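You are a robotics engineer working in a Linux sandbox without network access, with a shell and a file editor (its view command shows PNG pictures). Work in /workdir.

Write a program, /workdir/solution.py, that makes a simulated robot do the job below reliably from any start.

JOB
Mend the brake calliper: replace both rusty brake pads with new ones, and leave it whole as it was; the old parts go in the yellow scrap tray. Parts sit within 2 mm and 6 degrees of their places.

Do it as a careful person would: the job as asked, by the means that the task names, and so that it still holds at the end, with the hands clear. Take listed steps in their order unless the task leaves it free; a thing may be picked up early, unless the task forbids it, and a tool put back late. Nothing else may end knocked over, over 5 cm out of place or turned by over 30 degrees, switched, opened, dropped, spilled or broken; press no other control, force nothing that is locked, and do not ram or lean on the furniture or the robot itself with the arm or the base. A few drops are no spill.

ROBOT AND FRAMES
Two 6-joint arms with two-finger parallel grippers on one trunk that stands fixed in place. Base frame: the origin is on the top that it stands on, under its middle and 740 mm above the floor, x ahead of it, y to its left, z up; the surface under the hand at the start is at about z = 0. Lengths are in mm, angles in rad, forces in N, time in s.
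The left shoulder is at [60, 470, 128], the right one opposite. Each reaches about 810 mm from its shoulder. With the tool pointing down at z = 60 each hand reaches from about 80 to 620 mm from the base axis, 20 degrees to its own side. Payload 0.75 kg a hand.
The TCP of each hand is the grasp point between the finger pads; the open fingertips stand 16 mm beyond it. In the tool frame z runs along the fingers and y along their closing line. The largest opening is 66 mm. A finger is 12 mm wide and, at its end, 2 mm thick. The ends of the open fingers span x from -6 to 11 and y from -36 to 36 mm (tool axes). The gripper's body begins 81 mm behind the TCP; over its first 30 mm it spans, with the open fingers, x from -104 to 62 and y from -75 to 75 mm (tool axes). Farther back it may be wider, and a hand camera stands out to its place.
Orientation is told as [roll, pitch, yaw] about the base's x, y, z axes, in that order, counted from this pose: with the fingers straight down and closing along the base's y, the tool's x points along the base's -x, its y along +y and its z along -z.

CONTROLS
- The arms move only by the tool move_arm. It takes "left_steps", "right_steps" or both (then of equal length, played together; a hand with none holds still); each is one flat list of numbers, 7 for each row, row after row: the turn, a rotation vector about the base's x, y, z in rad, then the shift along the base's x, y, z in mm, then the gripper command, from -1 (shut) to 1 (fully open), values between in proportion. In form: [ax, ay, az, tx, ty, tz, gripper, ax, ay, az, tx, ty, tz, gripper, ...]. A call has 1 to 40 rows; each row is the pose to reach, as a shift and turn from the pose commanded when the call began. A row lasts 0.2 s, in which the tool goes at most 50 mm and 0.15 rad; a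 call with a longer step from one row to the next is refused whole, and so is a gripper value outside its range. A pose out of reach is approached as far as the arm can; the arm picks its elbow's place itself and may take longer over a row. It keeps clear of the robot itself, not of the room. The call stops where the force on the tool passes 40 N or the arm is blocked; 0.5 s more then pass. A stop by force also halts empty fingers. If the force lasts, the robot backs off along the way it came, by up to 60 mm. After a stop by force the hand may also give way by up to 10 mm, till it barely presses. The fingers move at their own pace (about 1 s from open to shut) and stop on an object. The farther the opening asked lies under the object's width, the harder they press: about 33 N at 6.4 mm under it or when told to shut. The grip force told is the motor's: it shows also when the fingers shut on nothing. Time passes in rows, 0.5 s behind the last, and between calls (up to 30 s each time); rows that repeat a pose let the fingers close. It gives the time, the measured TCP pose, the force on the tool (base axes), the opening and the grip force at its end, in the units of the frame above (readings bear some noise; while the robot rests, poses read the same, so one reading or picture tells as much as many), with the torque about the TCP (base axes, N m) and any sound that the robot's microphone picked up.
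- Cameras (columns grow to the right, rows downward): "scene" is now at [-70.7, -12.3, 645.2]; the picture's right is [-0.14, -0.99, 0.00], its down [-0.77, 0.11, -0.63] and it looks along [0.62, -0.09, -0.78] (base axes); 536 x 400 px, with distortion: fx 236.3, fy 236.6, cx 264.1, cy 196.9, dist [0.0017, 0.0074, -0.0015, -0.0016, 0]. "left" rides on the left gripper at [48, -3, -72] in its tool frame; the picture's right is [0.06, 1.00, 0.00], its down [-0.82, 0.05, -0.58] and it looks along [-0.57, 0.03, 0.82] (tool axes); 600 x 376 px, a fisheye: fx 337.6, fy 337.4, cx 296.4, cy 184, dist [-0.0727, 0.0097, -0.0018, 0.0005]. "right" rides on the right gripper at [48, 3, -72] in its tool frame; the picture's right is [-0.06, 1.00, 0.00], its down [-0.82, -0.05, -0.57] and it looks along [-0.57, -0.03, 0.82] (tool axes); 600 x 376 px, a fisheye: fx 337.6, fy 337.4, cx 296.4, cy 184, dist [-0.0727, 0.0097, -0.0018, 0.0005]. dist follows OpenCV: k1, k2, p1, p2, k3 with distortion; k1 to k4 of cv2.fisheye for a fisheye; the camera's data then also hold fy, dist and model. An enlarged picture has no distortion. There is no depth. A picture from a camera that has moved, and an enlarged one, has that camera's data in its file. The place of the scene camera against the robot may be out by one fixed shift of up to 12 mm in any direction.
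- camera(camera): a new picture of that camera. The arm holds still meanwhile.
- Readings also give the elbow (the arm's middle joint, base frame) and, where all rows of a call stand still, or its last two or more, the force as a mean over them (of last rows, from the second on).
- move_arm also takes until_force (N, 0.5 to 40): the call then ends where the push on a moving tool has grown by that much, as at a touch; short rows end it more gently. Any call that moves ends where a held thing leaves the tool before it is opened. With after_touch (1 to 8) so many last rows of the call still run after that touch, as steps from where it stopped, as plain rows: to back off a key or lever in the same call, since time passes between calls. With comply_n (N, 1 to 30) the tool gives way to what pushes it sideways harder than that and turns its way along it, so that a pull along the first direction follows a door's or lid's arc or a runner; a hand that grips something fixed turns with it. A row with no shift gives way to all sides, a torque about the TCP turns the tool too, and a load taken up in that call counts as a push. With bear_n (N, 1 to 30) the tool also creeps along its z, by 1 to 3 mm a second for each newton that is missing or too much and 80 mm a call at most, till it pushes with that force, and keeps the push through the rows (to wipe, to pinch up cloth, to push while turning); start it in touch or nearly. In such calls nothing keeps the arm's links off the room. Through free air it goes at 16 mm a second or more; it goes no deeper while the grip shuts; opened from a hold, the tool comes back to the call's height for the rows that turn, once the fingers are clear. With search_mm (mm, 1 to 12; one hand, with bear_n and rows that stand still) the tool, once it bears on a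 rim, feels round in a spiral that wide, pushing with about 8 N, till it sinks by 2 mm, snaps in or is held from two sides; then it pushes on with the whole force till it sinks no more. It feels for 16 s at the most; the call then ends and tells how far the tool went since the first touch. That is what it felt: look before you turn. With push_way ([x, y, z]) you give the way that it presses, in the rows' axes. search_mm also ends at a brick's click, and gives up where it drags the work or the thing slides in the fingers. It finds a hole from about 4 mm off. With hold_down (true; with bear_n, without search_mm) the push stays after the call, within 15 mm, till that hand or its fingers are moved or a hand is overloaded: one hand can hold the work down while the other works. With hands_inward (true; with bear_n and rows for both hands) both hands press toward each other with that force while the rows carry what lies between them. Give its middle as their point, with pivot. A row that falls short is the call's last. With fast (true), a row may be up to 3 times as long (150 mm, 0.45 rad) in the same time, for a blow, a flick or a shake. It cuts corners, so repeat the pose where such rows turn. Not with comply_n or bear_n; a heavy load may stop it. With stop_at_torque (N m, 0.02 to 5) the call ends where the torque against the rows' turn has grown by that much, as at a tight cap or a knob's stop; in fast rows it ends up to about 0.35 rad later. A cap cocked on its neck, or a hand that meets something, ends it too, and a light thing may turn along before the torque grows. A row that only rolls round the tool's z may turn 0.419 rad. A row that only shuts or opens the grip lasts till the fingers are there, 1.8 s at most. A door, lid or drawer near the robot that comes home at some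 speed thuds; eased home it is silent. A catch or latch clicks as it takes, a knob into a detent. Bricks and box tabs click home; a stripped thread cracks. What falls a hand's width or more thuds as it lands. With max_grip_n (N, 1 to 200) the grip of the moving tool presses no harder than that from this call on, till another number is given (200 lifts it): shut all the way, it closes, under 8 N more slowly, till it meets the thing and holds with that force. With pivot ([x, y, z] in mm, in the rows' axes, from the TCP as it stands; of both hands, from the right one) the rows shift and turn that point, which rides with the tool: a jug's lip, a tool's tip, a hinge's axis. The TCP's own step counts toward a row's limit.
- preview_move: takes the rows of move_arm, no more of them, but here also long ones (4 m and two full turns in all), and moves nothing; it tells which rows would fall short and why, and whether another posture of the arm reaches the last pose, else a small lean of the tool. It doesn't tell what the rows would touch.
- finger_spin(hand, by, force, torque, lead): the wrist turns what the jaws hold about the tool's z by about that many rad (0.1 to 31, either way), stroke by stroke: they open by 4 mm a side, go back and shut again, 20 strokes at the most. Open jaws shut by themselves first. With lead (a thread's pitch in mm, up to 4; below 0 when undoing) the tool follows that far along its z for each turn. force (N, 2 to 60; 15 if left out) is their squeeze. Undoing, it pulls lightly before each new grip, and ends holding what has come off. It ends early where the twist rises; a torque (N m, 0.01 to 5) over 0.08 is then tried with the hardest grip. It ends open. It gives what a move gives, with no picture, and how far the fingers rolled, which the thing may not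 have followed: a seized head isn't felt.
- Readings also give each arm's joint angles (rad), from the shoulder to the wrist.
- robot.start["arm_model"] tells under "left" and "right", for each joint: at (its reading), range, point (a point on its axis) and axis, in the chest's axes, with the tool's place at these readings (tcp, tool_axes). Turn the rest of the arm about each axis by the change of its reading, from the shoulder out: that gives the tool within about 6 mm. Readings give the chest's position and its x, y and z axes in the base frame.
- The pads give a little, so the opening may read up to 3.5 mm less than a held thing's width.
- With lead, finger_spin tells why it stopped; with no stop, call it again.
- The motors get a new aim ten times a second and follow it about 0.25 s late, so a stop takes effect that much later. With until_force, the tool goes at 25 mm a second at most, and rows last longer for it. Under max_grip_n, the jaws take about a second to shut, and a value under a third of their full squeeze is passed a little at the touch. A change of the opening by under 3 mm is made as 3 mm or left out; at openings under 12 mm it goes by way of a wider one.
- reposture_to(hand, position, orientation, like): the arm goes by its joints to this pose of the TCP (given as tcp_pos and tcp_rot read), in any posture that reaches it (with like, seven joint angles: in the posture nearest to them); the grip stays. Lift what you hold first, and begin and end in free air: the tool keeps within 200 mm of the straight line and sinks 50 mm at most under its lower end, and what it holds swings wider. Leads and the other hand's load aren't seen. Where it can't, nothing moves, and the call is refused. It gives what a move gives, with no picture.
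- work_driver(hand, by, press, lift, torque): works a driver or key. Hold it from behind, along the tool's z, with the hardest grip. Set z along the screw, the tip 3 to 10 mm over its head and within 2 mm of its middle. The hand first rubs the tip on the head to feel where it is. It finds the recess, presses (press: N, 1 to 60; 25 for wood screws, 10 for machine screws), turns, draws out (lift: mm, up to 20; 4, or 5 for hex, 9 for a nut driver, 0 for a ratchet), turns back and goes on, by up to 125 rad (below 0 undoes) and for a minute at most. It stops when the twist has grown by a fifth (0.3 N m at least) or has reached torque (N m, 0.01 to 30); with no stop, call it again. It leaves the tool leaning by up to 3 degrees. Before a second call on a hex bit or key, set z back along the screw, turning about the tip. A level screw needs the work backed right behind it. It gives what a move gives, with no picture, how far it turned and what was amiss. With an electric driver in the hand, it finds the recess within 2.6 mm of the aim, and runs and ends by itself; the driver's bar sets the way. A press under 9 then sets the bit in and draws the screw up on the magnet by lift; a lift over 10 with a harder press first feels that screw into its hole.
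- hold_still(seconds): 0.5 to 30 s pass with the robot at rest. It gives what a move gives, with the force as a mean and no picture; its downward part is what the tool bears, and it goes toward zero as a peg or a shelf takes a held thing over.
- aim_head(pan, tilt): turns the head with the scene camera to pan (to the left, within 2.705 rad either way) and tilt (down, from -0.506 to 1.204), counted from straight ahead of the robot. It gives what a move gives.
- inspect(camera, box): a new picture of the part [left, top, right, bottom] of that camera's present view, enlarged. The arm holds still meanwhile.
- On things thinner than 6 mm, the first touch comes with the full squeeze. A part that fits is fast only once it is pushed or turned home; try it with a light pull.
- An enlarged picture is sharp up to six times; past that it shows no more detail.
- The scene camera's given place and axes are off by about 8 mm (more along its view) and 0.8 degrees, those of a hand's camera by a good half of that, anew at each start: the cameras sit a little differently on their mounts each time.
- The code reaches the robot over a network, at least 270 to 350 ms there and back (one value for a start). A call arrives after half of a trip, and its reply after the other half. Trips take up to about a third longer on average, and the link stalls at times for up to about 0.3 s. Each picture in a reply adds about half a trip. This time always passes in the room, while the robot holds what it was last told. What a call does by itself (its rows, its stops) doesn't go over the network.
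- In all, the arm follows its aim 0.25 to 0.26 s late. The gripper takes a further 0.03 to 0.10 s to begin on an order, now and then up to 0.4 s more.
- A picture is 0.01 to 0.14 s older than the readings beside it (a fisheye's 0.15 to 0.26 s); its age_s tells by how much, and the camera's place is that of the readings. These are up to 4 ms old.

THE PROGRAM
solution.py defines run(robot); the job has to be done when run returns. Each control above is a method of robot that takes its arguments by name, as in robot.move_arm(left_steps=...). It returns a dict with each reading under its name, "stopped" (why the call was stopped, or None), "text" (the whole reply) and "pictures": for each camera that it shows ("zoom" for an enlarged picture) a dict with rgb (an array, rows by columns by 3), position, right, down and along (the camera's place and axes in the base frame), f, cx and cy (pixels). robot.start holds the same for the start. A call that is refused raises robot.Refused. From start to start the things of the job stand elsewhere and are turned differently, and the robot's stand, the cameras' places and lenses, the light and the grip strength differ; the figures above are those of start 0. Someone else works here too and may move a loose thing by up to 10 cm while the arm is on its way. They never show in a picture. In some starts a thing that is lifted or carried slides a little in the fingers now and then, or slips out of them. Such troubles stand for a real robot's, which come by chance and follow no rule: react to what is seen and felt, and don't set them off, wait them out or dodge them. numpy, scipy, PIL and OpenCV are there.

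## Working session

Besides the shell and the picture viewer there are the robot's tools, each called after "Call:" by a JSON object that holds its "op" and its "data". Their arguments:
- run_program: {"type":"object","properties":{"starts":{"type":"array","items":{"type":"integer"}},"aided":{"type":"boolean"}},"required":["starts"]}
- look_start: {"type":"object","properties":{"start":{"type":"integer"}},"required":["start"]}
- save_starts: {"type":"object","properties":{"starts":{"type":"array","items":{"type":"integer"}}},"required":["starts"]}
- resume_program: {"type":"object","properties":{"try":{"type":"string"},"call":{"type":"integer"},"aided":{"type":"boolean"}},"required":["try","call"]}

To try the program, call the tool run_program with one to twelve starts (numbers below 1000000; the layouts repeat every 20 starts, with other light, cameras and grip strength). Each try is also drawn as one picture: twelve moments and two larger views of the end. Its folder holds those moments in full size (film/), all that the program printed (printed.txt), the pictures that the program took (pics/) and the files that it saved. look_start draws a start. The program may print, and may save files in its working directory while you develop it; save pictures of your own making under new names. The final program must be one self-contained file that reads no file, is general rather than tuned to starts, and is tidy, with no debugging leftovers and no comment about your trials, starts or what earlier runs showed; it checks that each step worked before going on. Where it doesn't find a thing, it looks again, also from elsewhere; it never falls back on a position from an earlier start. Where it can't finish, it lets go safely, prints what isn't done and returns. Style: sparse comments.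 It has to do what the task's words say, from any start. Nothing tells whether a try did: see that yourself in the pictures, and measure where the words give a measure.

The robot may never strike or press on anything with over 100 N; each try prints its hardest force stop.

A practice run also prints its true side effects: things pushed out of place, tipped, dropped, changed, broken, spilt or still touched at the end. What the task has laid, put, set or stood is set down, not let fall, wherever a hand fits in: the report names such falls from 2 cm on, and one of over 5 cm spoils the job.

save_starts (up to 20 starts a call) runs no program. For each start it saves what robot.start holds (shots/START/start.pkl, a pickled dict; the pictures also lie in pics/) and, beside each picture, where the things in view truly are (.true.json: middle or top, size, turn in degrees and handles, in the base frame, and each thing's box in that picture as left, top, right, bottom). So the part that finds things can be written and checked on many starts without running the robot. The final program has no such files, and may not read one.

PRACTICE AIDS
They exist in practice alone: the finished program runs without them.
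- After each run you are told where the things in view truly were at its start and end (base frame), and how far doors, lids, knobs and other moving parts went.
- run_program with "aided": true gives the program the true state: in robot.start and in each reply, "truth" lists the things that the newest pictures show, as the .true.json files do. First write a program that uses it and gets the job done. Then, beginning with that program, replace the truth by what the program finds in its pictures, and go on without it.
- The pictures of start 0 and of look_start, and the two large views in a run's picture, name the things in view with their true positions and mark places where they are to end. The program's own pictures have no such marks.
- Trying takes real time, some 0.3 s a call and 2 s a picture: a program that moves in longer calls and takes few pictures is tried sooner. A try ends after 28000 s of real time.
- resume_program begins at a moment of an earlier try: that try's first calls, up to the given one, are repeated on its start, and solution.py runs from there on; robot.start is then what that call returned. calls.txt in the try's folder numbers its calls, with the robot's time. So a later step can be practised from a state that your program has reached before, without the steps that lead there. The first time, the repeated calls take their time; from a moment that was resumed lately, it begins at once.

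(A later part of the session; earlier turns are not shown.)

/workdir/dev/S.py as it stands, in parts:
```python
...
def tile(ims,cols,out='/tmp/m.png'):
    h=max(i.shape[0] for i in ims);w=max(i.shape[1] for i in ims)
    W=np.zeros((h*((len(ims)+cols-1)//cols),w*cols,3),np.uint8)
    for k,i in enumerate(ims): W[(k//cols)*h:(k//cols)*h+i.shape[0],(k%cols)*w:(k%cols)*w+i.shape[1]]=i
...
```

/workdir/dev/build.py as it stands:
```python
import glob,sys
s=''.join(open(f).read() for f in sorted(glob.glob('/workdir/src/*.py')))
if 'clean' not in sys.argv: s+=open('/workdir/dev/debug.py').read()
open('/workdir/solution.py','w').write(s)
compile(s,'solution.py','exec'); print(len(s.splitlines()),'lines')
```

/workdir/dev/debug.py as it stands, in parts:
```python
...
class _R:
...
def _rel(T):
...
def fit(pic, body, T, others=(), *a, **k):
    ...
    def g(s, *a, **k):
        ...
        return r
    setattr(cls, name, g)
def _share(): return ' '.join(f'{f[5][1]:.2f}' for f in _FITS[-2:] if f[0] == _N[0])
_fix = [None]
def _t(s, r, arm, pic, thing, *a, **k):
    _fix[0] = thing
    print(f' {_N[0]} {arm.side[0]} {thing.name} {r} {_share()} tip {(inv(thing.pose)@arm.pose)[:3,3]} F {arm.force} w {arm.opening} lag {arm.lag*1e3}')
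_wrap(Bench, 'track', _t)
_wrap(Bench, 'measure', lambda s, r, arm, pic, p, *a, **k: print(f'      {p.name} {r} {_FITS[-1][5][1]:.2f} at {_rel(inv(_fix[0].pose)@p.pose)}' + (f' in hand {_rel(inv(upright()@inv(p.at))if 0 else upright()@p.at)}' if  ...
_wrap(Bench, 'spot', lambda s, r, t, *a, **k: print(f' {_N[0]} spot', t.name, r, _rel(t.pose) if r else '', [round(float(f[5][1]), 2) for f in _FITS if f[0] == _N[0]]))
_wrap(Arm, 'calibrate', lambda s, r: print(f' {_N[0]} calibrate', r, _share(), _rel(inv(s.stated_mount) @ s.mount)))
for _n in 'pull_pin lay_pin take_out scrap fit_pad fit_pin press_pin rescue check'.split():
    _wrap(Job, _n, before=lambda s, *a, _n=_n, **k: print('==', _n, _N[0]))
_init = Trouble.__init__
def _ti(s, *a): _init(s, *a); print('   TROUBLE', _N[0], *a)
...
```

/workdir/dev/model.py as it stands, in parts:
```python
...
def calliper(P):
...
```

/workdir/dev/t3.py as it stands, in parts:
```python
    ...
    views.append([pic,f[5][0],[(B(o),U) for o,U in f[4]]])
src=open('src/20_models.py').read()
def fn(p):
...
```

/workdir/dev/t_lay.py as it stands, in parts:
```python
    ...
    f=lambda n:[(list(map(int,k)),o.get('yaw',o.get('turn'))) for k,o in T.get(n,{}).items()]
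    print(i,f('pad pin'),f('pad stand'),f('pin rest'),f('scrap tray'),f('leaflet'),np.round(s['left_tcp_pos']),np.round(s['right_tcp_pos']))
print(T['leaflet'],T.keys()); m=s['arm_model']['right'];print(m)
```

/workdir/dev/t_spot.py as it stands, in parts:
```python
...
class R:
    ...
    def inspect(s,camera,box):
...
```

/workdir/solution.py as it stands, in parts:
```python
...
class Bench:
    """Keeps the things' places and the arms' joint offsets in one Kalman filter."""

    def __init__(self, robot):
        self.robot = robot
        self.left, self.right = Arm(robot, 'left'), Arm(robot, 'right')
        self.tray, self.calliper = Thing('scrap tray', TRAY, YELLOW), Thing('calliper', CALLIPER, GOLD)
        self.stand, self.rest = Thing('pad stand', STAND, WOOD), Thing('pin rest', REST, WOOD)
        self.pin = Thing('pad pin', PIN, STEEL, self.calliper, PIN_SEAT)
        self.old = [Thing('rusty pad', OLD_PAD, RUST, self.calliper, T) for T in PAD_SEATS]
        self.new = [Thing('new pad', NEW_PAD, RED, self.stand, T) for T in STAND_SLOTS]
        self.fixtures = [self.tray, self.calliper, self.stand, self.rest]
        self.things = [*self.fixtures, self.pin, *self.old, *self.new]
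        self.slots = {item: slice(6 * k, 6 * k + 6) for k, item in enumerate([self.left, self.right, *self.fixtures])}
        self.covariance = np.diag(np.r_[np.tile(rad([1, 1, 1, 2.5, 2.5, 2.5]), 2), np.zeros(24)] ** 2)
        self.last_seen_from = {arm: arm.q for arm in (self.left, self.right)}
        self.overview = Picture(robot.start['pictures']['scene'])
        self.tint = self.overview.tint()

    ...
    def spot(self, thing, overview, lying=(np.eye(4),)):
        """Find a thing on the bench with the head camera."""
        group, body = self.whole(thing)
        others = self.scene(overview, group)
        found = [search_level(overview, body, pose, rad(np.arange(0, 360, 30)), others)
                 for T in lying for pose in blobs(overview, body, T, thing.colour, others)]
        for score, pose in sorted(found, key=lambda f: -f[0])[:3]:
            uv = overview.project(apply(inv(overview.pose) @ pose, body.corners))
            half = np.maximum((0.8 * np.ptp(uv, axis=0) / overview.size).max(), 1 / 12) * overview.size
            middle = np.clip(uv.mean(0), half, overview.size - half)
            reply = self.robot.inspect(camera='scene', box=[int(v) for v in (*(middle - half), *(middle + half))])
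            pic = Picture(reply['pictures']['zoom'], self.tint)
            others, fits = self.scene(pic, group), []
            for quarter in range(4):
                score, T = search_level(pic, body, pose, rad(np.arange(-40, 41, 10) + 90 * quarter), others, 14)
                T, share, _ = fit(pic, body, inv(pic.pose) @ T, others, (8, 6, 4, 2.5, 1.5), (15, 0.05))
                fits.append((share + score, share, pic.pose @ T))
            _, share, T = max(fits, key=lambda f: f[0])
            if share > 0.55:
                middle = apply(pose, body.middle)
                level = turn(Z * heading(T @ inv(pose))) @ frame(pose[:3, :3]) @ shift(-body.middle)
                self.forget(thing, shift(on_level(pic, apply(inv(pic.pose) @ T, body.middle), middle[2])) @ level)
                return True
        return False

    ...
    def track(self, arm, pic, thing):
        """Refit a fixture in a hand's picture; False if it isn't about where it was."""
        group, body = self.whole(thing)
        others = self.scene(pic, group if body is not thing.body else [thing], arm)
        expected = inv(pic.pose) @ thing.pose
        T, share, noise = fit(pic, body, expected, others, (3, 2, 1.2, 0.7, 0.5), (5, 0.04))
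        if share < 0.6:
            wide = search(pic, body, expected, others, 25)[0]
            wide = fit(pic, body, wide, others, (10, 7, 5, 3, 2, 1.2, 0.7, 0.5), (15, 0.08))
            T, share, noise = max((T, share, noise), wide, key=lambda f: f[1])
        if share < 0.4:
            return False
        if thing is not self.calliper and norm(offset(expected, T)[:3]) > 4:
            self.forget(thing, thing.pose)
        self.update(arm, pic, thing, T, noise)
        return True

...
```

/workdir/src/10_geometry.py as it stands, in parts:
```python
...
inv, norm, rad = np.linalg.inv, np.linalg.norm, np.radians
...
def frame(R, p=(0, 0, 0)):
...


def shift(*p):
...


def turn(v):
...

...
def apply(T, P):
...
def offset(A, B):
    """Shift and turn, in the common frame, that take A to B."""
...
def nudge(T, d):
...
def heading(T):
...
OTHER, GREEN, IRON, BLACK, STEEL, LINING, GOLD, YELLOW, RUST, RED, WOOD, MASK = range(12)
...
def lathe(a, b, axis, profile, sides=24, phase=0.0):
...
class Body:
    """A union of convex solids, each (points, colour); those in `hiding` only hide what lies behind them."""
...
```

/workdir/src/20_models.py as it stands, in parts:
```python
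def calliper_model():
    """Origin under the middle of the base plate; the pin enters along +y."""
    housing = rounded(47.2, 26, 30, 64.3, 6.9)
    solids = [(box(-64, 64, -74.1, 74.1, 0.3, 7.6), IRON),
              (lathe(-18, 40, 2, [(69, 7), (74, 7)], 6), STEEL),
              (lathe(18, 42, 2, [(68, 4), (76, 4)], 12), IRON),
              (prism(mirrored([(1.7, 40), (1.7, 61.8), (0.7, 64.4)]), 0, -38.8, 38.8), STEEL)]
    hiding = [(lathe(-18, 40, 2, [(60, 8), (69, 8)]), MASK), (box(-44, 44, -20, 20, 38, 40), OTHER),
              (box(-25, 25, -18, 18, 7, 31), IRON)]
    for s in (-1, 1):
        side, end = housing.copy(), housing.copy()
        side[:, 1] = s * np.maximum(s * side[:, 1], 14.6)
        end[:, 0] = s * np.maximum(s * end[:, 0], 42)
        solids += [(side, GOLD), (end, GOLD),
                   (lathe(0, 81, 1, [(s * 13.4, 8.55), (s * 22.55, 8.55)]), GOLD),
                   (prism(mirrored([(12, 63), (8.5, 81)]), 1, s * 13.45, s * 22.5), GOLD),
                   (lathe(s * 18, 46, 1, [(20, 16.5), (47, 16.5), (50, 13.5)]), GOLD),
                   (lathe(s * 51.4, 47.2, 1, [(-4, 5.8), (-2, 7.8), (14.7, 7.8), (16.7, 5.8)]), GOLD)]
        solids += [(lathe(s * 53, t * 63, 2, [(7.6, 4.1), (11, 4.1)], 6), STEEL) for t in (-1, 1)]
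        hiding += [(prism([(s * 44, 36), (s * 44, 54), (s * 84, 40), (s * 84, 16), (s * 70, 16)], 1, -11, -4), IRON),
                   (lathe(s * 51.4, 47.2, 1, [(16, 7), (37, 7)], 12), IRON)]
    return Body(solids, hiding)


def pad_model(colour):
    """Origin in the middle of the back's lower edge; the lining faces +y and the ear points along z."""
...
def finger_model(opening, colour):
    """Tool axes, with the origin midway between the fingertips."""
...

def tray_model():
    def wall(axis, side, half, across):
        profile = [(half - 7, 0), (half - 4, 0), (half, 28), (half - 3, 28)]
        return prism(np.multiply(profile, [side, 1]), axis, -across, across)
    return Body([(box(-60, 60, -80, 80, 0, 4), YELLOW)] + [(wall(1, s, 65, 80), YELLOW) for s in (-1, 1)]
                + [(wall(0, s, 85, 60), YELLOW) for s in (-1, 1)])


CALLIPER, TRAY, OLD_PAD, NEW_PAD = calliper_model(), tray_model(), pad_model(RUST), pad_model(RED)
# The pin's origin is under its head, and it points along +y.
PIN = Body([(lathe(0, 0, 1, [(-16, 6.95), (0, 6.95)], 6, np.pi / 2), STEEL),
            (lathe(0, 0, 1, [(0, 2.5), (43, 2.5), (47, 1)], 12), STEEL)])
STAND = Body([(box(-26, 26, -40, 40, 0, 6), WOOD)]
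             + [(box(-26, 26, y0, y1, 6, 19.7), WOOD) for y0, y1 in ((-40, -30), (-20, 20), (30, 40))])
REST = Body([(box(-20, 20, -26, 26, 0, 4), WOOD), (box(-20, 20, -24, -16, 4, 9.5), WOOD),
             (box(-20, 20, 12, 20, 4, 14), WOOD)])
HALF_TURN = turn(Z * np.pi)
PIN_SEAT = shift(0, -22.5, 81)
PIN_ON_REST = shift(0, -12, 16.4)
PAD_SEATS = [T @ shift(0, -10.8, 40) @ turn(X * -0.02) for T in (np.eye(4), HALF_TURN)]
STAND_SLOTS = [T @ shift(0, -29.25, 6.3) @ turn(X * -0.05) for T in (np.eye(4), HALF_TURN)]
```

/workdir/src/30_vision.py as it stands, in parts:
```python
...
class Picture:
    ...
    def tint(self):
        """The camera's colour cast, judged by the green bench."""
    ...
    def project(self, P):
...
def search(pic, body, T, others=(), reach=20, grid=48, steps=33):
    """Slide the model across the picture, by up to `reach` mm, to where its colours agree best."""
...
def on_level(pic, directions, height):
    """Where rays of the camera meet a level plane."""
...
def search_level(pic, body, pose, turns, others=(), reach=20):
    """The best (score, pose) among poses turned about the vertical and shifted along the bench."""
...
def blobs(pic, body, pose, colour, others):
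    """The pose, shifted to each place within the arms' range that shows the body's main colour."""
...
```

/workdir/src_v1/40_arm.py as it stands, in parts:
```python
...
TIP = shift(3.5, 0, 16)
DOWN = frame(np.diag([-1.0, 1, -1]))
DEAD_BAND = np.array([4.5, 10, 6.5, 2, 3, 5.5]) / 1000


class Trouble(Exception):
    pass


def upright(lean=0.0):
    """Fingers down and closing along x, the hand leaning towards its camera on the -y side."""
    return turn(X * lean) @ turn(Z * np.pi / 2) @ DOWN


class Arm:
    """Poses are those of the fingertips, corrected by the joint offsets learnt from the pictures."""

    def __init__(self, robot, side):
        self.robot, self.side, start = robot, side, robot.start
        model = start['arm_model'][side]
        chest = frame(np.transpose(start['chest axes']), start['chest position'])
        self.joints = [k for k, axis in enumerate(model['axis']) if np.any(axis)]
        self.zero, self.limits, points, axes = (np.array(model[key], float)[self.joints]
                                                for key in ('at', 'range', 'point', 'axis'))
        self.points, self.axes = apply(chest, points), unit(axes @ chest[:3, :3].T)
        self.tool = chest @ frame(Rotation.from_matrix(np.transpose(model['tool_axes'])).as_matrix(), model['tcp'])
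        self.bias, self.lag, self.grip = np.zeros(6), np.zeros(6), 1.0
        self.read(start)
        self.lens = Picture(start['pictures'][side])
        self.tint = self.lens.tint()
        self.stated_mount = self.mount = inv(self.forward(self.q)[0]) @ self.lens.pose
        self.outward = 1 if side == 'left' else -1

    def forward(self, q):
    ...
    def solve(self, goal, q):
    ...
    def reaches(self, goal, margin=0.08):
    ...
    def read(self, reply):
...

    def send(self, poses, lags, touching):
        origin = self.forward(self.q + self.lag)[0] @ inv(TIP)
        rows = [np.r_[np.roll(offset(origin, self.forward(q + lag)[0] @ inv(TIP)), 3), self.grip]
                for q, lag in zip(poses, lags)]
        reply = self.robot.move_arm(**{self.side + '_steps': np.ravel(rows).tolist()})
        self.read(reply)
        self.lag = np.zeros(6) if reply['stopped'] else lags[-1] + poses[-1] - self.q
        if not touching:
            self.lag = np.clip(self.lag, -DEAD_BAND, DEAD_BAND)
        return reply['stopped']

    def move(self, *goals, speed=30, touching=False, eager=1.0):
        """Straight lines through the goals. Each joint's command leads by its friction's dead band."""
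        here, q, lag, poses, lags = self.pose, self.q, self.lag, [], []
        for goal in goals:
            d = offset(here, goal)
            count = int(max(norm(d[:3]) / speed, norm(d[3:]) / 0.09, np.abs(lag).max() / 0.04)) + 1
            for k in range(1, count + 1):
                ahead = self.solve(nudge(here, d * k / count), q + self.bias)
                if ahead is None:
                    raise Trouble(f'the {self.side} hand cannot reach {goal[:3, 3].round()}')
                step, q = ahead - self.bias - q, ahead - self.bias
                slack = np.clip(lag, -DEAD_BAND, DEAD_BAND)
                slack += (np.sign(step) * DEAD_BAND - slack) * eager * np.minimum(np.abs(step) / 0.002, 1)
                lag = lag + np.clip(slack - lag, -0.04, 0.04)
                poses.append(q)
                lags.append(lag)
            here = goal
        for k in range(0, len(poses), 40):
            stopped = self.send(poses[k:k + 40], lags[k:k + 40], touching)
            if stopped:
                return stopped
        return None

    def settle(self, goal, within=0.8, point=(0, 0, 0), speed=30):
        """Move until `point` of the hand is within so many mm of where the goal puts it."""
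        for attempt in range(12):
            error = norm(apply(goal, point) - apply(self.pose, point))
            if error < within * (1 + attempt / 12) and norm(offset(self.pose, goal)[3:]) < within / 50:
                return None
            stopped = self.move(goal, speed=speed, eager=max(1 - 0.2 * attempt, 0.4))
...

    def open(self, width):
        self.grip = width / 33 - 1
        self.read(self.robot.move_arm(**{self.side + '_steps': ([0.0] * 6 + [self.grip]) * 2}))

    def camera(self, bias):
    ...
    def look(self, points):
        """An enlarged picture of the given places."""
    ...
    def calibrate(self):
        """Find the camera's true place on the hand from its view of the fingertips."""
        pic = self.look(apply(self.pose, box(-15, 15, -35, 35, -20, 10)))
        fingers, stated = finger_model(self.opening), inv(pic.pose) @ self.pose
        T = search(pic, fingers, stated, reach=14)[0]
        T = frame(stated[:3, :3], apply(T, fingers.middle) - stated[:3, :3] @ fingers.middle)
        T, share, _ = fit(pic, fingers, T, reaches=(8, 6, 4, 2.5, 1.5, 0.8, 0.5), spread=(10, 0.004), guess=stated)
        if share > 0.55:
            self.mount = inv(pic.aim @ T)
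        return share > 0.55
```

View /tmp/m.png

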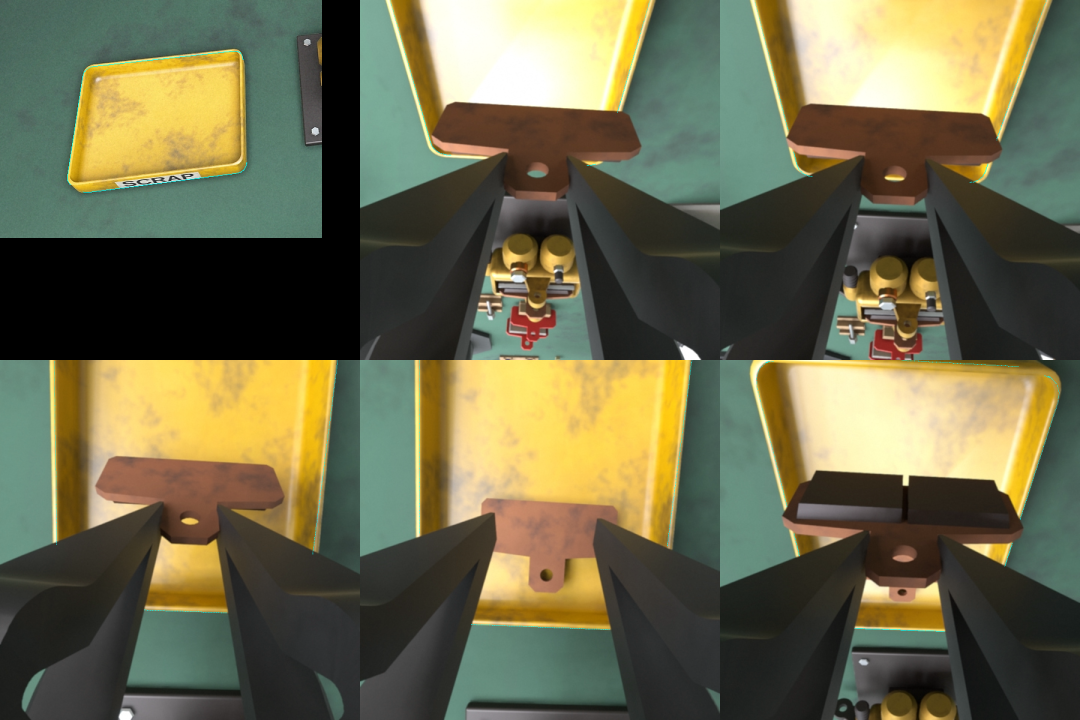

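```bash
cd /workdir && python3 - <<'E'
import re
p='src/20_models.py'; s=open(p).read()
a=s.index('def tray_model'); b=s.index('CALLIPER, TRAY')
s=s[:a]+s[b:]
s=s.replace("CALLIPER, TRAY, OLD_PAD, NEW_PAD = calliper_model(), tray_model(), pad_model(RUST), pad_model(RED)\n",
"""CALLIPER, OLD_PAD, NEW_PAD = calliper_model(), pad_model(RUST), pad_model(RED)
TRAY = Body([(np.vstack([lathe(x, y, 2, [(0, 7.5), (26, 9.8), (28, 9.8)], 16)
                         for x in (-54.7, 54.7) for y in (-75.1, 75.1)]), YELLOW)])
""")
open(p,'w').write(s)

p='src/40_arm.py'; s=open(p).read()
s=s.replace("DEAD_BAND = np.array([4.5, 10, 6.5, 2, 3, 5.5]) / 1000\n","DEAD_BAND = np.array([4.5, 10, 6.5, 2, 3, 5.5]) / 1000\nSTIFFNESS = np.array([65, 200, 270, 80, 100, 12]) * 1000.0  # N mm / rad\n")
a=s.index('    def send('); b=s.index('    def open(')
s=s[:a]+'''    def send(self, poses, lags, touching):
        origin = self.forward(self.q + self.lag)[0] @ inv(TIP)
        rows = [np.r_[np.roll(offset(origin, self.forward(q + lag)[0] @ inv(TIP)), 3), self.grip]
                for q, lag in zip(poses, lags)]
        reply = self.robot.move_arm(**{self.side + '_steps': np.ravel(rows).tolist()})
        self.read(reply)
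        if reply['stopped']:
            self.lag, self.strain = np.zeros(6), np.zeros(6)
            raise Trouble(reply['stopped'])
        self.lag = lags[-1] + poses[-1] - self.q
        if not touching:
            self.lag = np.clip(self.lag, -DEAD_BAND, DEAD_BAND)

    def move(self, *goals, speed=30, eager=1.0, push=None):
        """Straight lines through the goals. Each joint's command leads by its friction and its share of the push."""
        here, q, lag, poses, lags = self.pose, self.q, self.lag, [], []
        slack = np.clip(lag - self.strain, -DEAD_BAND, DEAD_BAND)
        strain = np.zeros(6) if push is None else push @ self.forward(q)[1][:3] / STIFFNESS
        for goal in goals:
            d = offset(here, goal)
            count = int(max(norm(d[:3]) / speed, norm(d[3:]) / 0.09, np.abs(slack + strain - lag).max() / 0.025)) + 1
            for k in range(1, count + 1):
                ahead = self.solve(nudge(here, d * k / count), q + self.bias)
                if ahead is None:
                    raise Trouble(f'the {self.side} hand cannot reach {goal[:3, 3].round()}')
                step, q = ahead - self.bias - q, ahead - self.bias
                slack = slack + (np.sign(step) * DEAD_BAND - slack) * eager * np.minimum(np.abs(step) / 0.002, 1)
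                lag = lag + np.clip(slack + strain - lag, -0.04, 0.04)
                poses.append(q)
                lags.append(lag)
            here = goal
        self.strain = strain
        for k in range(0, len(poses), 40):
            self.send(poses[k:k + 40], lags[k:k + 40], push is not None)

    def settle(self, goal, within=0.8, point=(0, 0, 0), speed=30):
        """Move until `point` of the hand is within so many mm of where the goal puts it."""
        for attempt in range(12):
            error = norm(apply(goal, point) - apply(self.pose, point))
            if error < within * (1 + attempt / 12) and norm(offset(self.pose, goal)[3:]) < within / 50:
                return
            if attempt and (self.force[2] > 14 or norm(self.force) > 27):
                raise Trouble(f'the {self.side} hand met something')
            self.move(goal, speed=speed, eager=max(1 - 0.2 * attempt, 0.4))

    def press(self, goal, way, limit, watch=None, step=5):
        """Advance along a line to goal(), pushing harder while held back. Returns the distance that is left."""
        def left():
            return (goal()[:3, 3] - self.pose[:3, 3]) @ way

        force, before = 0.0, left()
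        for _ in range(40):
            if before < 0.5 or force > limit or self.force @ way < -33:
                break
            self.move(shift(way * (step - before)) @ goal(), speed=1.7, push=way * force)
            if watch and force > 7:
                watch()
            force, before = max(force + 0.8 * (step - before + left()), 0), left()
            if before < 4:
                limit = min(limit, force + 5)
        self.move(self.pose, push=np.zeros(3))
        return before

'''+s[b:]
s=s.replace("self.bias, self.lag, self.grip = np.zeros(6), np.zeros(6), 1.0","self.bias, self.lag, self.strain, self.grip = np.zeros(6), np.zeros(6), np.zeros(6), 1.0")
s=s.replace("finger_model(self.opening)","finger_model(self.opening, BLACK)")
open(p,'w').write(s)
E
cat > src/50_bench.py <<'E'
# ---------------------------------------------------------------- what is where

class Thing:
    def __init__(self, name, body, colour, on=None, at=None):
        self.name, self.body, self.colour, self.on, self.at = name, body, colour, on, at

    @property
    def known(self):
        return self.on.known if isinstance(self.on, Thing) else self.at is not None

    @property
    def pose(self):
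        return self.at if self.on is None else self.on.pose @ self.at

    def put(self, on, pose):
        self.on, self.at = on, pose if on is None else inv(on.pose) @ pose

    def corners(self):
        return apply(self.pose, self.body.corners)


class Bench:
    """Keeps the things' places and the arms' joint offsets in one Kalman filter."""

    def __init__(self, robot):
        self.robot = robot
        self.left, self.right = self.arms = Arm(robot, 'left'), Arm(robot, 'right')
        self.tray, self.calliper = Thing('scrap tray', TRAY, YELLOW), Thing('calliper', CALLIPER, GOLD)
        self.stand, self.rest = Thing('pad stand', STAND, WOOD), Thing('pin rest', REST, WOOD)
        self.pin = Thing('pad pin', PIN, STEEL, self.calliper, PIN_SEAT)
        self.old = [Thing('rusty pad', OLD_PAD, RUST, self.calliper, T) for T in PAD_SEATS]
        self.new = [Thing('new pad', NEW_PAD, RED, self.stand, T) for T in STAND_SLOTS]
        self.fixtures, self.parts = [self.tray, self.calliper, self.stand, self.rest], [self.pin, *self.old, *self.new]
        self.slots = {item: slice(6 * k, 6 * k + 6) for k, item in enumerate([*self.arms, *self.fixtures])}
        self.covariance = np.diag(np.r_[np.tile(rad([1, 1, 1, 2.5, 2.5, 2.5]), 2), np.zeros(24)] ** 2)
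        self.last_seen_from = {arm: arm.q for arm in self.arms}
        self.tint = Picture(robot.start['pictures']['scene']).tint()

    def carried(self, holder):
        return [part for part in self.parts if part.on is holder]

    def scene(self, pic, without=()):
        bodies = [(t.body, t.pose) for t in self.fixtures + self.parts if t.known and t not in without]
        bodies += [(finger_model(arm.opening, MASK), arm.pose) for arm in self.arms]
        return [(body, inv(pic.pose) @ pose) for body, pose in bodies]

    def whole(self, thing):
        """What to look for: the stand is sought together with its pads."""
        parts = self.carried(thing) if thing is self.stand else []
        solids = [(apply(t.at, points), colour) for t in parts for points, colour in t.body.shape]
        return [thing, *parts], Body(thing.body.shape + solids) if parts else thing.body

    def forget(self, thing, pose, spread=15):
        thing.put(None, pose)
        if thing in self.slots:
            k = self.slots[thing]
            self.covariance[k], self.covariance[:, k] = 0, 0
            self.covariance[k, k] = np.diag([spread, spread, 1.5, 0.002, 0.002, 0.15]) ** 2

    def spot(self, thing, overview, lying=(np.eye(4),)):
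        """Find a thing on the bench with the head camera."""
        group, body = self.whole(thing)
        others = self.scene(overview, group)
        found = [search_level(overview, body, pose, rad(np.arange(0, 360, 30)), others)
                 for T in lying for pose in blobs(overview, body, T, thing.colour, others)]
        for score, pose in sorted(found, key=lambda f: -f[0])[:3]:
            uv = overview.project(apply(inv(overview.pose) @ pose, body.corners))
            half = np.maximum((0.8 * np.ptp(uv, axis=0) / overview.size).max(), 1 / 12) * overview.size
            middle = np.clip(uv.mean(0), half, overview.size - half)
            reply = self.robot.inspect(camera='scene', box=[int(v) for v in (*(middle - half), *(middle + half))])
            pic = Picture(reply['pictures']['zoom'], self.tint)
            others, fits = self.scene(pic, group), []
            for quarter in range(4):
                score, T = search_level(pic, body, pose, rad(np.arange(-40, 41, 10) + 90 * quarter), others, 14)
                T, share, _ = fit(pic, body, inv(pic.pose) @ T, others, (8, 6, 4, 2.5, 1.5), (15, 0.05))
                fits.append((share + score, share, pic.pose @ T))
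            _, share, T = max(fits, key=lambda f: f[0])
            if share > 0.55:
                middle = apply(pose, body.middle)
                level = turn(Z * heading(T @ inv(pose))) @ frame(pose[:3, :3]) @ shift(-body.middle)
                self.forget(thing, shift(on_level(pic, apply(inv(pic.pose) @ T, body.middle), middle[2])) @ level)
                return True
        return False

    def update(self, arm, pic, thing, seen, noise):
        a, t = self.slots[arm], self.slots[thing]
        self.covariance[a, a] += np.diag((0.006 * (arm.q - self.last_seen_from[arm])) ** 2 + 0.001 ** 2)
        self.last_seen_from[arm] = arm.q

        def miss(x):
            expected = inv(arm.camera(arm.bias + x[a]) @ pic.aim) @ nudge(thing.pose, x[t])
            return offset(np.eye(4), inv(expected @ centred) @ seen @ centred)

        centred = shift(self.whole(thing)[1].middle)
        x, noise = np.zeros(len(self.covariance)), 4 * noise + np.diag(np.repeat([0.2, 0.003], 3) ** 2)
        for _ in range(2):
            r, H = miss(x), np.zeros((6, len(x)))
            for k in np.r_[a, t]:
                H[:, k] = (r - miss(x + 1e-5 * np.eye(len(x))[k])) / 1e-5
            gain = self.covariance @ H.T @ inv(H @ self.covariance @ H.T + noise)
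            x = gain @ (r + H @ x)
        self.covariance -= gain @ H @ self.covariance
        for item, k in self.slots.items():
            if isinstance(item, Arm):
                item.bias = item.bias + x[k]
            elif item.known:
                item.at = nudge(item.at, x[k])
        pic.pose = arm.camera(arm.bias) @ pic.aim

    def track(self, arm, pic, thing):
        """Refit a fixture in a hand's picture; False if it isn't about where it was."""
        group, body = self.whole(thing)
        others, expected = self.scene(pic, group), inv(pic.pose) @ thing.pose
        T, share, noise = fit(pic, body, expected, others, (3, 2, 1.2, 0.7, 0.5), (5, 0.04))
        if share < 0.6:
            wide = search(pic, body, expected, others, 25)[0]
            wide = fit(pic, body, wide, others, (10, 7, 5, 3, 2, 1.2, 0.7, 0.5), (15, 0.08))
            T, share, noise = max((T, share, noise), (wide[0], wide[1] - 0.03, wide[2]), key=lambda f: f[1])
        if share < (0.38 if thing is self.calliper else 0.48):
            return False
        if thing is not self.calliper and norm(offset(expected, T)[:3]) > 4:
            self.forget(thing, thing.pose)
        self.update(arm, pic, thing, T, noise)
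        return True

    def measure(self, pic, part, guesses=()):
        """Refit a pad or the pin, from where it was or else from the guesses."""
        others, expected = self.scene(pic, [part, self.tray]), inv(pic.pose) @ part.pose
        best = fit(pic, part.body, expected, others, (3, 2, 1.2, 0.7, 0.5), (3, 0.05))[:2]
        for guess in (part.pose, *guesses):
            if best[1] < 0.6:
                T = search(pic, part.body, inv(pic.pose) @ guess, others, 12, steps=17)[0]
                T, share, _ = fit(pic, part.body, T, others, (6, 4, 3, 2, 1.2, 0.7, 0.5), (8, 0.2))
                best = max(best, (T, share - 0.05), key=lambda f: f[1])
        if best[1] > 0.42:
            part.put(part.on, pic.pose @ best[0])
        return best[1] > 0.42


E
cat > src/60_job.py <<'E'
# ---------------------------------------------------------------- the job

CLEAR = 140
EAR = [0, 1.8, 37]
HEAD = [0, -10, 0]


def raised(pose, height):
    return shift(Z * height) @ pose


def level(pose, point, axis, facing=None):
    """A level frame at a part's point, with that axis of the part; its y is turned to the side `facing`."""
    T = shift(apply(pose, point)) @ turn(Z * (np.arctan2(pose[1, axis], pose[0, axis]) - axis * np.pi / 2))
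    return T if facing is None or T[:3, 1] @ facing > 0 else T @ HALF_TURN


def lean_for(arm, places, leans):
    for lean in rad(leans):
        if all(arm.reaches(T @ upright(lean)) for T in places):
            return upright(lean)
    raise Trouble(f'the work is out of the {arm.side} hand\'s reach')


class Job(Bench):
    def park(self, arm):
        self.fly(arm, shift(230, 430 * arm.outward, 200) @ turn(Z * np.pi * (arm is self.left)) @ upright())

    def fly(self, arm, goal):
        here = arm.pose
        way = [raised(T, CLEAR - T[2, 3]) for T in (here, goal) if T[2, 3] < CLEAR]
        arm.move(*(way if norm(offset(here, goal)[:2]) > 25 else []), goal)

    def find(self, thing):
        for attempt in range(3):
            if thing.known:
                return
            if attempt == 1:
                for arm in self.arms:
                    self.park(arm)
            self.spot(thing, Picture(self.robot.camera(camera='scene')['pictures']['scene'], self.tint))
        if not thing.known:
            raise Trouble(f'the {thing.name} was not found')

    def check_part(self, arm, part, pic=None):
        guesses = []
        if part.on is arm:
            guesses = [arm.pose @ T @ part.at for T in (turn(Y * 0.3), turn(Y * -0.3), shift(0, 0, -5))]
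        elif part is self.pin:
            guesses = [part.pose @ turn(Y * np.pi / 6)]
        if not self.measure(arm.look(part.corners()) if pic is None or part is self.pin else pic, part, guesses):
            raise Lost(part)

    def observe(self, arm, fixture, *parts):
        pic = arm.look(np.vstack([t.corners() for t in (fixture, *parts)]))
        if not self.track(arm, pic, fixture):
            raise Lost(fixture)
        for part in parts:
            self.check_part(arm, part, pic)

    def line_up(self, arm, goal, fixture, *parts, within=0.8, point=(0, 0, 0), speed=30):
        for _ in range(6):
            arm.settle(goal(), within, point, speed)
            self.observe(arm, fixture, *parts)
            if norm(apply(goal(), point) - apply(arm.pose, point)) < 1.5 * within:
                return
        raise Trouble(f'the {arm.side} hand could not be lined up with the {fixture.name}')

    def grasp(self, arm, part, goal):
        fixture, width = part.on, 12 if part is self.pin else 20
        arm.grip = (width + 13) / 33 - 1
        self.fly(arm, raised(goal(), 50))
        self.line_up(arm, lambda: raised(goal(), 50), fixture, part, within=6)
        self.line_up(arm, lambda: raised(goal(), 22), fixture, part, within=1.5, speed=10)
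        self.line_up(arm, goal, fixture, part, speed=5)
        pose = part.pose
        arm.open(0)
        if abs(arm.opening - width) > 3.5:
            raise Trouble(f'the {part.name} was not gripped')
        part.put(arm, pose)
        self.observe(arm, fixture, part)

    def release(self, arm, part, fixture, rise):
        pose = part.pose
        arm.open(arm.opening + 12)
        part.put(fixture, pose)
        arm.move(raised(arm.pose, rise), speed=10)

    # -- the pin

    def pin_out(self):
        return -(inv(self.calliper.pose @ PIN_SEAT) @ self.pin.pose)[1, 3]

    def pin_goal(self, out):
        return self.calliper.pose @ PIN_SEAT @ shift(0, -out, 0) @ inv(self.pin.at)

    def slide_pin(self, out, limit):
        way = self.calliper.pose[:3, 1] * np.sign(self.pin_out() - out)
        return self.right.press(lambda: self.pin_goal(out), way, limit, lambda: self.check_part(self.right, self.pin))

    def roll_side(self):
        """The way that the pin is let tip onto a flat: the hand has to lean the other way to put it back."""
        return 1 if self.calliper.pose[0, 3] > 220 else -1

    def remove_pin(self):
        arm, pin = self.right, self.pin
        self.find(self.rest)
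        if pin.on is self.calliper:
            def head():
                return raised(level(self.calliper.pose @ PIN_SEAT, [0, -10 - self.pin_out(), 0], 1), -4.5)
            hold = lean_for(arm, [head(), raised(head(), 65), self.rest.pose @ PIN_ON_REST], (10, 5, 15, 20, 25))
            self.grasp(arm, pin, lambda: head() @ hold)
            if self.slide_pin(56, 34) > 4:
                raise Trouble('the pin does not come out')
            self.observe(arm, self.calliper, pin)

        def goal(height):
            return raised(self.rest.pose @ PIN_ON_REST @ turn(Y * 0.1 * self.roll_side()) @ inv(pin.at), height)
        self.fly(arm, goal(60))
        self.line_up(arm, lambda: goal(60), self.rest, pin, within=6)
        self.line_up(arm, lambda: goal(12), self.rest, pin, within=1.5, speed=15)
        self.line_up(arm, lambda: goal(0.5), self.rest, pin, speed=4)
        self.release(arm, pin, self.rest, 30)
        pin.at = pin.at @ shift(2.8 * self.roll_side(), 0, -0.7) @ turn(Y * (np.pi / 6 - 0.1) * self.roll_side())
        self.observe(arm, self.rest, pin)

    def fit_pin(self):
        arm, pin = self.right, self.pin
        if pin.on is self.rest:
            self.find(self.rest)

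            def head():
                return raised(level(pin.pose, HEAD, 1), -3.2)
            seat = self.calliper.pose @ PIN_SEAT @ inv(pin.pose) @ head()
            hold = lean_for(arm, [seat, raised(seat, 65), head()], (10, 5, 15, 20, 25))
            self.grasp(arm, pin, lambda: head() @ hold)
            arm.move(raised(arm.pose, 20), speed=8)
        if pin.on is arm:
            self.fly(arm, raised(self.pin_goal(64), 20))
            for out, within in ((60, 2), (51, 0.6)):
                self.line_up(arm, lambda: self.pin_goal(out), self.calliper, pin, within=within,
                             point=apply(pin.at, [0, 47, 0]), speed=8)
            if self.slide_pin(32, 8) > 2:
                raise Trouble('the pin does not enter its hole')
            self.observe(arm, self.calliper, pin)
            self.slide_pin(-2.5, 32)
            self.observe(arm, self.calliper, pin)
            self.release(arm, pin, self.calliper, 30)
            self.observe(arm, self.calliper, pin)
        if self.pin_out() > 1:
            self.push_pin()
        if self.pin_out() > 1.5:
            raise Trouble('the pin is not home')

    def push_pin(self):
        """Press on the pin's head with the side of the shut fingers."""
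        arm = self.right

        def behind(out):
            return self.calliper.pose @ PIN_SEAT @ shift(0, -22 - out, -4)
        hold = lean_for(arm, [behind(0), raised(behind(0), 30)], (20, 15, 25, 10))
        arm.grip = -1.0
        self.fly(arm, raised(behind(self.pin_out() + 6), 25) @ hold)
        for up, within in ((25, 2), (0, 1)):
            self.line_up(arm, lambda: raised(behind(self.pin_out() + 6), up) @ hold, self.calliper, within=within)
        arm.press(lambda: behind(-4) @ hold, self.calliper.pose[:3, 1], 32)
        out = max(-(inv(behind(0)) @ arm.pose)[1, 3], 0)
        self.pin.at = shift(Y * (self.pin_out() - out)) @ self.pin.at
        arm.move(behind(out + 8) @ hold, speed=4)
        arm.grip = -0.2
        arm.move(raised(behind(out - 10), 30) @ hold, speed=10)
        self.observe(arm, self.calliper, self.pin)

    # -- the pads

    def lift_pad(self, arm, pad, height):
        fixture = pad.on
        start = pad.pose
        self.grasp(arm, pad, lambda: level(pad.pose, EAR, 0, -arm.outward * Y) @ self.hold)
        top = raised(arm.pose, height)
        if arm.press(lambda: top, Z, 14, step=10) > 5:
            raise Trouble(f'the {pad.name} does not come out')

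    def scrap(self, pad, place):
        arm, tray = self.left, self.tray
        self.find(tray)
        if pad.on is self.calliper:
            ear = level(pad.pose, EAR, 0, -Y)
            self.hold = lean_for(arm, [ear, raised(ear, 65)], (10, 15, 20, 25, 30))
            self.lift_pad(arm, pad, 56)
            self.observe(arm, self.calliper, pad)

        def spot():
            return level(tray.pose, [0, 0, 4], 0, Y) @ shift(0, place, 0)

        def goal(height, tilt):
            return raised(spot(), height) @ turn(X * tilt) @ back @ inv(pad.at)
        back = np.eye(4) if (upright() @ pad.at)[1, 1] < 0 else HALF_TURN
        self.fly(arm, goal(70, 0))
        self.line_up(arm, lambda: goal(70, 0), tray, pad, within=8)
        self.line_up(arm, lambda: goal(30, 0.7), tray, pad, within=4)
        arm.settle(goal(5, 0.7), 2, speed=8)
        self.release(arm, pad, tray, 50)
        pad.put(tray, raised(spot(), 4.5) @ turn(X * np.pi / 2) @ back @ shift(0, -4.5, 0))
        self.observe(arm, tray, pad)

    def seated(self, pad, seat):
        error = offset(seat @ shift(0, 0, 25), inv(self.calliper.pose) @ pad.pose @ shift(0, 0, 25))
        return norm(error[:3]) < 2 and norm(error[3:]) < rad(5)

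    def fit_pad(self, seat):
        arm = self.right
        flip = seat @ inv(PAD_SEATS[0])
        if not self.carried(arm):
            self.find(self.stand)
            pad = max(self.carried(self.stand), key=lambda pad: pad.pose[:3, 1] @ flip[:3, 1])
            over = level(self.calliper.pose @ seat, EAR, 0, Y)
            self.hold = lean_for(arm, [level(pad.pose, EAR, 0, Y), raised(over, 65)], (10, 15, 20, 25, 30))
            self.lift_pad(arm, pad, 25)
        pad, = self.carried(arm)

        def goal(y, z):
            return self.calliper.pose @ flip @ shift(0, y, z) @ inv(pad.at)
        self.fly(arm, goal(-9, 100))
        for y, z, within in ((-9, 100, 2), (-10.7, 69, 0.7)):
            self.line_up(arm, lambda: goal(y, z), self.calliper, pad, within=within, point=pad.at[:3, 3], speed=6)
        arm.press(lambda: goal(-10.7, 38), -Z, 7)
        self.observe(arm, self.calliper, pad)
        if not self.seated(pad, seat):
            raise Trouble('the new pad does not go into its seat')
        self.release(arm, pad, self.calliper, 30)
        self.observe(arm, self.calliper, pad)

    # -- the whole

    def recover(self, trouble):
        for arm in self.arms:
            arm.read(self.robot.hold_still(seconds=1))
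            for part in self.carried(arm):
                if arm.opening < (7 if part is self.pin else 16):
                    part.put(None, None)
                    raise Trouble(f'the {part.name} was dropped')
            if self.pin.on is arm and norm(offset(arm.pose, self.pin_goal(self.pin_out()))[:3]) < 5:
                if self.pin_out() < 24 or self.slide_pin(58, 12) > 6:
                    self.release(arm, self.pin, self.calliper, 30)
            if not self.carried(arm) and arm.grip < -0.9:
                arm.open(arm.opening + 12)
            if arm.pose[2, 3] < CLEAR:
                arm.move(raised(arm.pose, CLEAR - arm.pose[2, 3]), speed=8)
        if isinstance(trouble, Lost) and trouble.thing in (self.tray, self.stand, self.rest):
            trouble.thing.put(None, None)

    def persist(self, step, *args):
        for tries_left in range(4, -1, -1):
            try:
                return step(*args)
            except Trouble as trouble:
                self.recover(trouble)
                if not tries_left:
                    raise

    def mend(self):
        for arm in self.arms:
            arm.grip = 0.0
            self.park(arm)
            arm.calibrate()
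        for thing in self.fixtures:
            self.find(thing)
        self.persist(self.remove_pin)
        self.park(self.right)
        for pad, place in zip(self.old[::-1], (-10, 55)):
            self.persist(self.scrap, pad, place)
        self.park(self.left)
        for seat in PAD_SEATS[::-1]:
            self.persist(self.fit_pad, seat)
        self.persist(self.fit_pin)
        self.park(self.right)


def run(robot):
    try:
        Job(robot).mend()
    except Trouble as trouble:
        print('Not done:', trouble)
E
python3 - <<'E'
p='/workdir/src/40_arm.py'; s=open(p).read()
s=s.replace('''class Trouble(Exception):
    pass
''','''class Trouble(Exception):
    pass


class Lost(Trouble):
    def __init__(self, thing):
        super().__init__(f'the {thing.name} is not where it was')
        self.thing = thing
''')
open(p,'w').write(s)
p='/workdir/dev/debug.py'; s=open(p).read()
s=s.replace("lambda s, r, arm, pic, p, *a, **k: print(f'      {p.name} {r} {_FITS[-1][5][1]:.2f} at {_rel(inv(_fix[0].pose)@p.pose)}' + (f' in hand {_rel(inv(upright()@inv(p.at))if 0 else upright()@p.at)}' if p.on is arm else '')))",
"lambda s, r, pic, p, *a, **k: print(f'   {_N[0]} {p.name} {r} {_share(\"measure\")} at {_rel(inv(_fix[0].pose)@p.pose)}' + (f' in hand {_rel(upright()@p.at)}' if isinstance(p.on, Arm) else '')))")
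s=s.replace("def _share(): return ' '.join(f'{f[5][1]:.2f}' for f in _FITS[-2:] if f[0] == _N[0])","def _share(w=None): return ' '.join(f'{f[5][1]:.2f}' for f in _FITS[-12:] if f[0] == _N[0] and w in (None, f[1]))")
s=s.replace(" lag {arm.lag*1e3}","")
s=s.replace("'pull_pin lay_pin take_out scrap fit_pad fit_pin press_pin rescue check'","'remove_pin scrap fit_pad fit_pin push_pin rescue recover check'")
s=s.replace("_init = Trouble.__init__","""_move = Arm.move
def _m(s, *g, **k):
    a = s.pose; _move(s, *g, **k)
    if k.get('push') is not None: print(f'     {_N[0]} push {k["push"]} went {offset(a, s.pose)[:3]} err {offset(g[-1], s.pose)[:3]} F {s.force} w {s.opening}')
Arm.move = _m
_init = Trouble.__init__""")
open(p,'w').write(s)
E
python3 dev/build.py
```

```text
1063 lines
```

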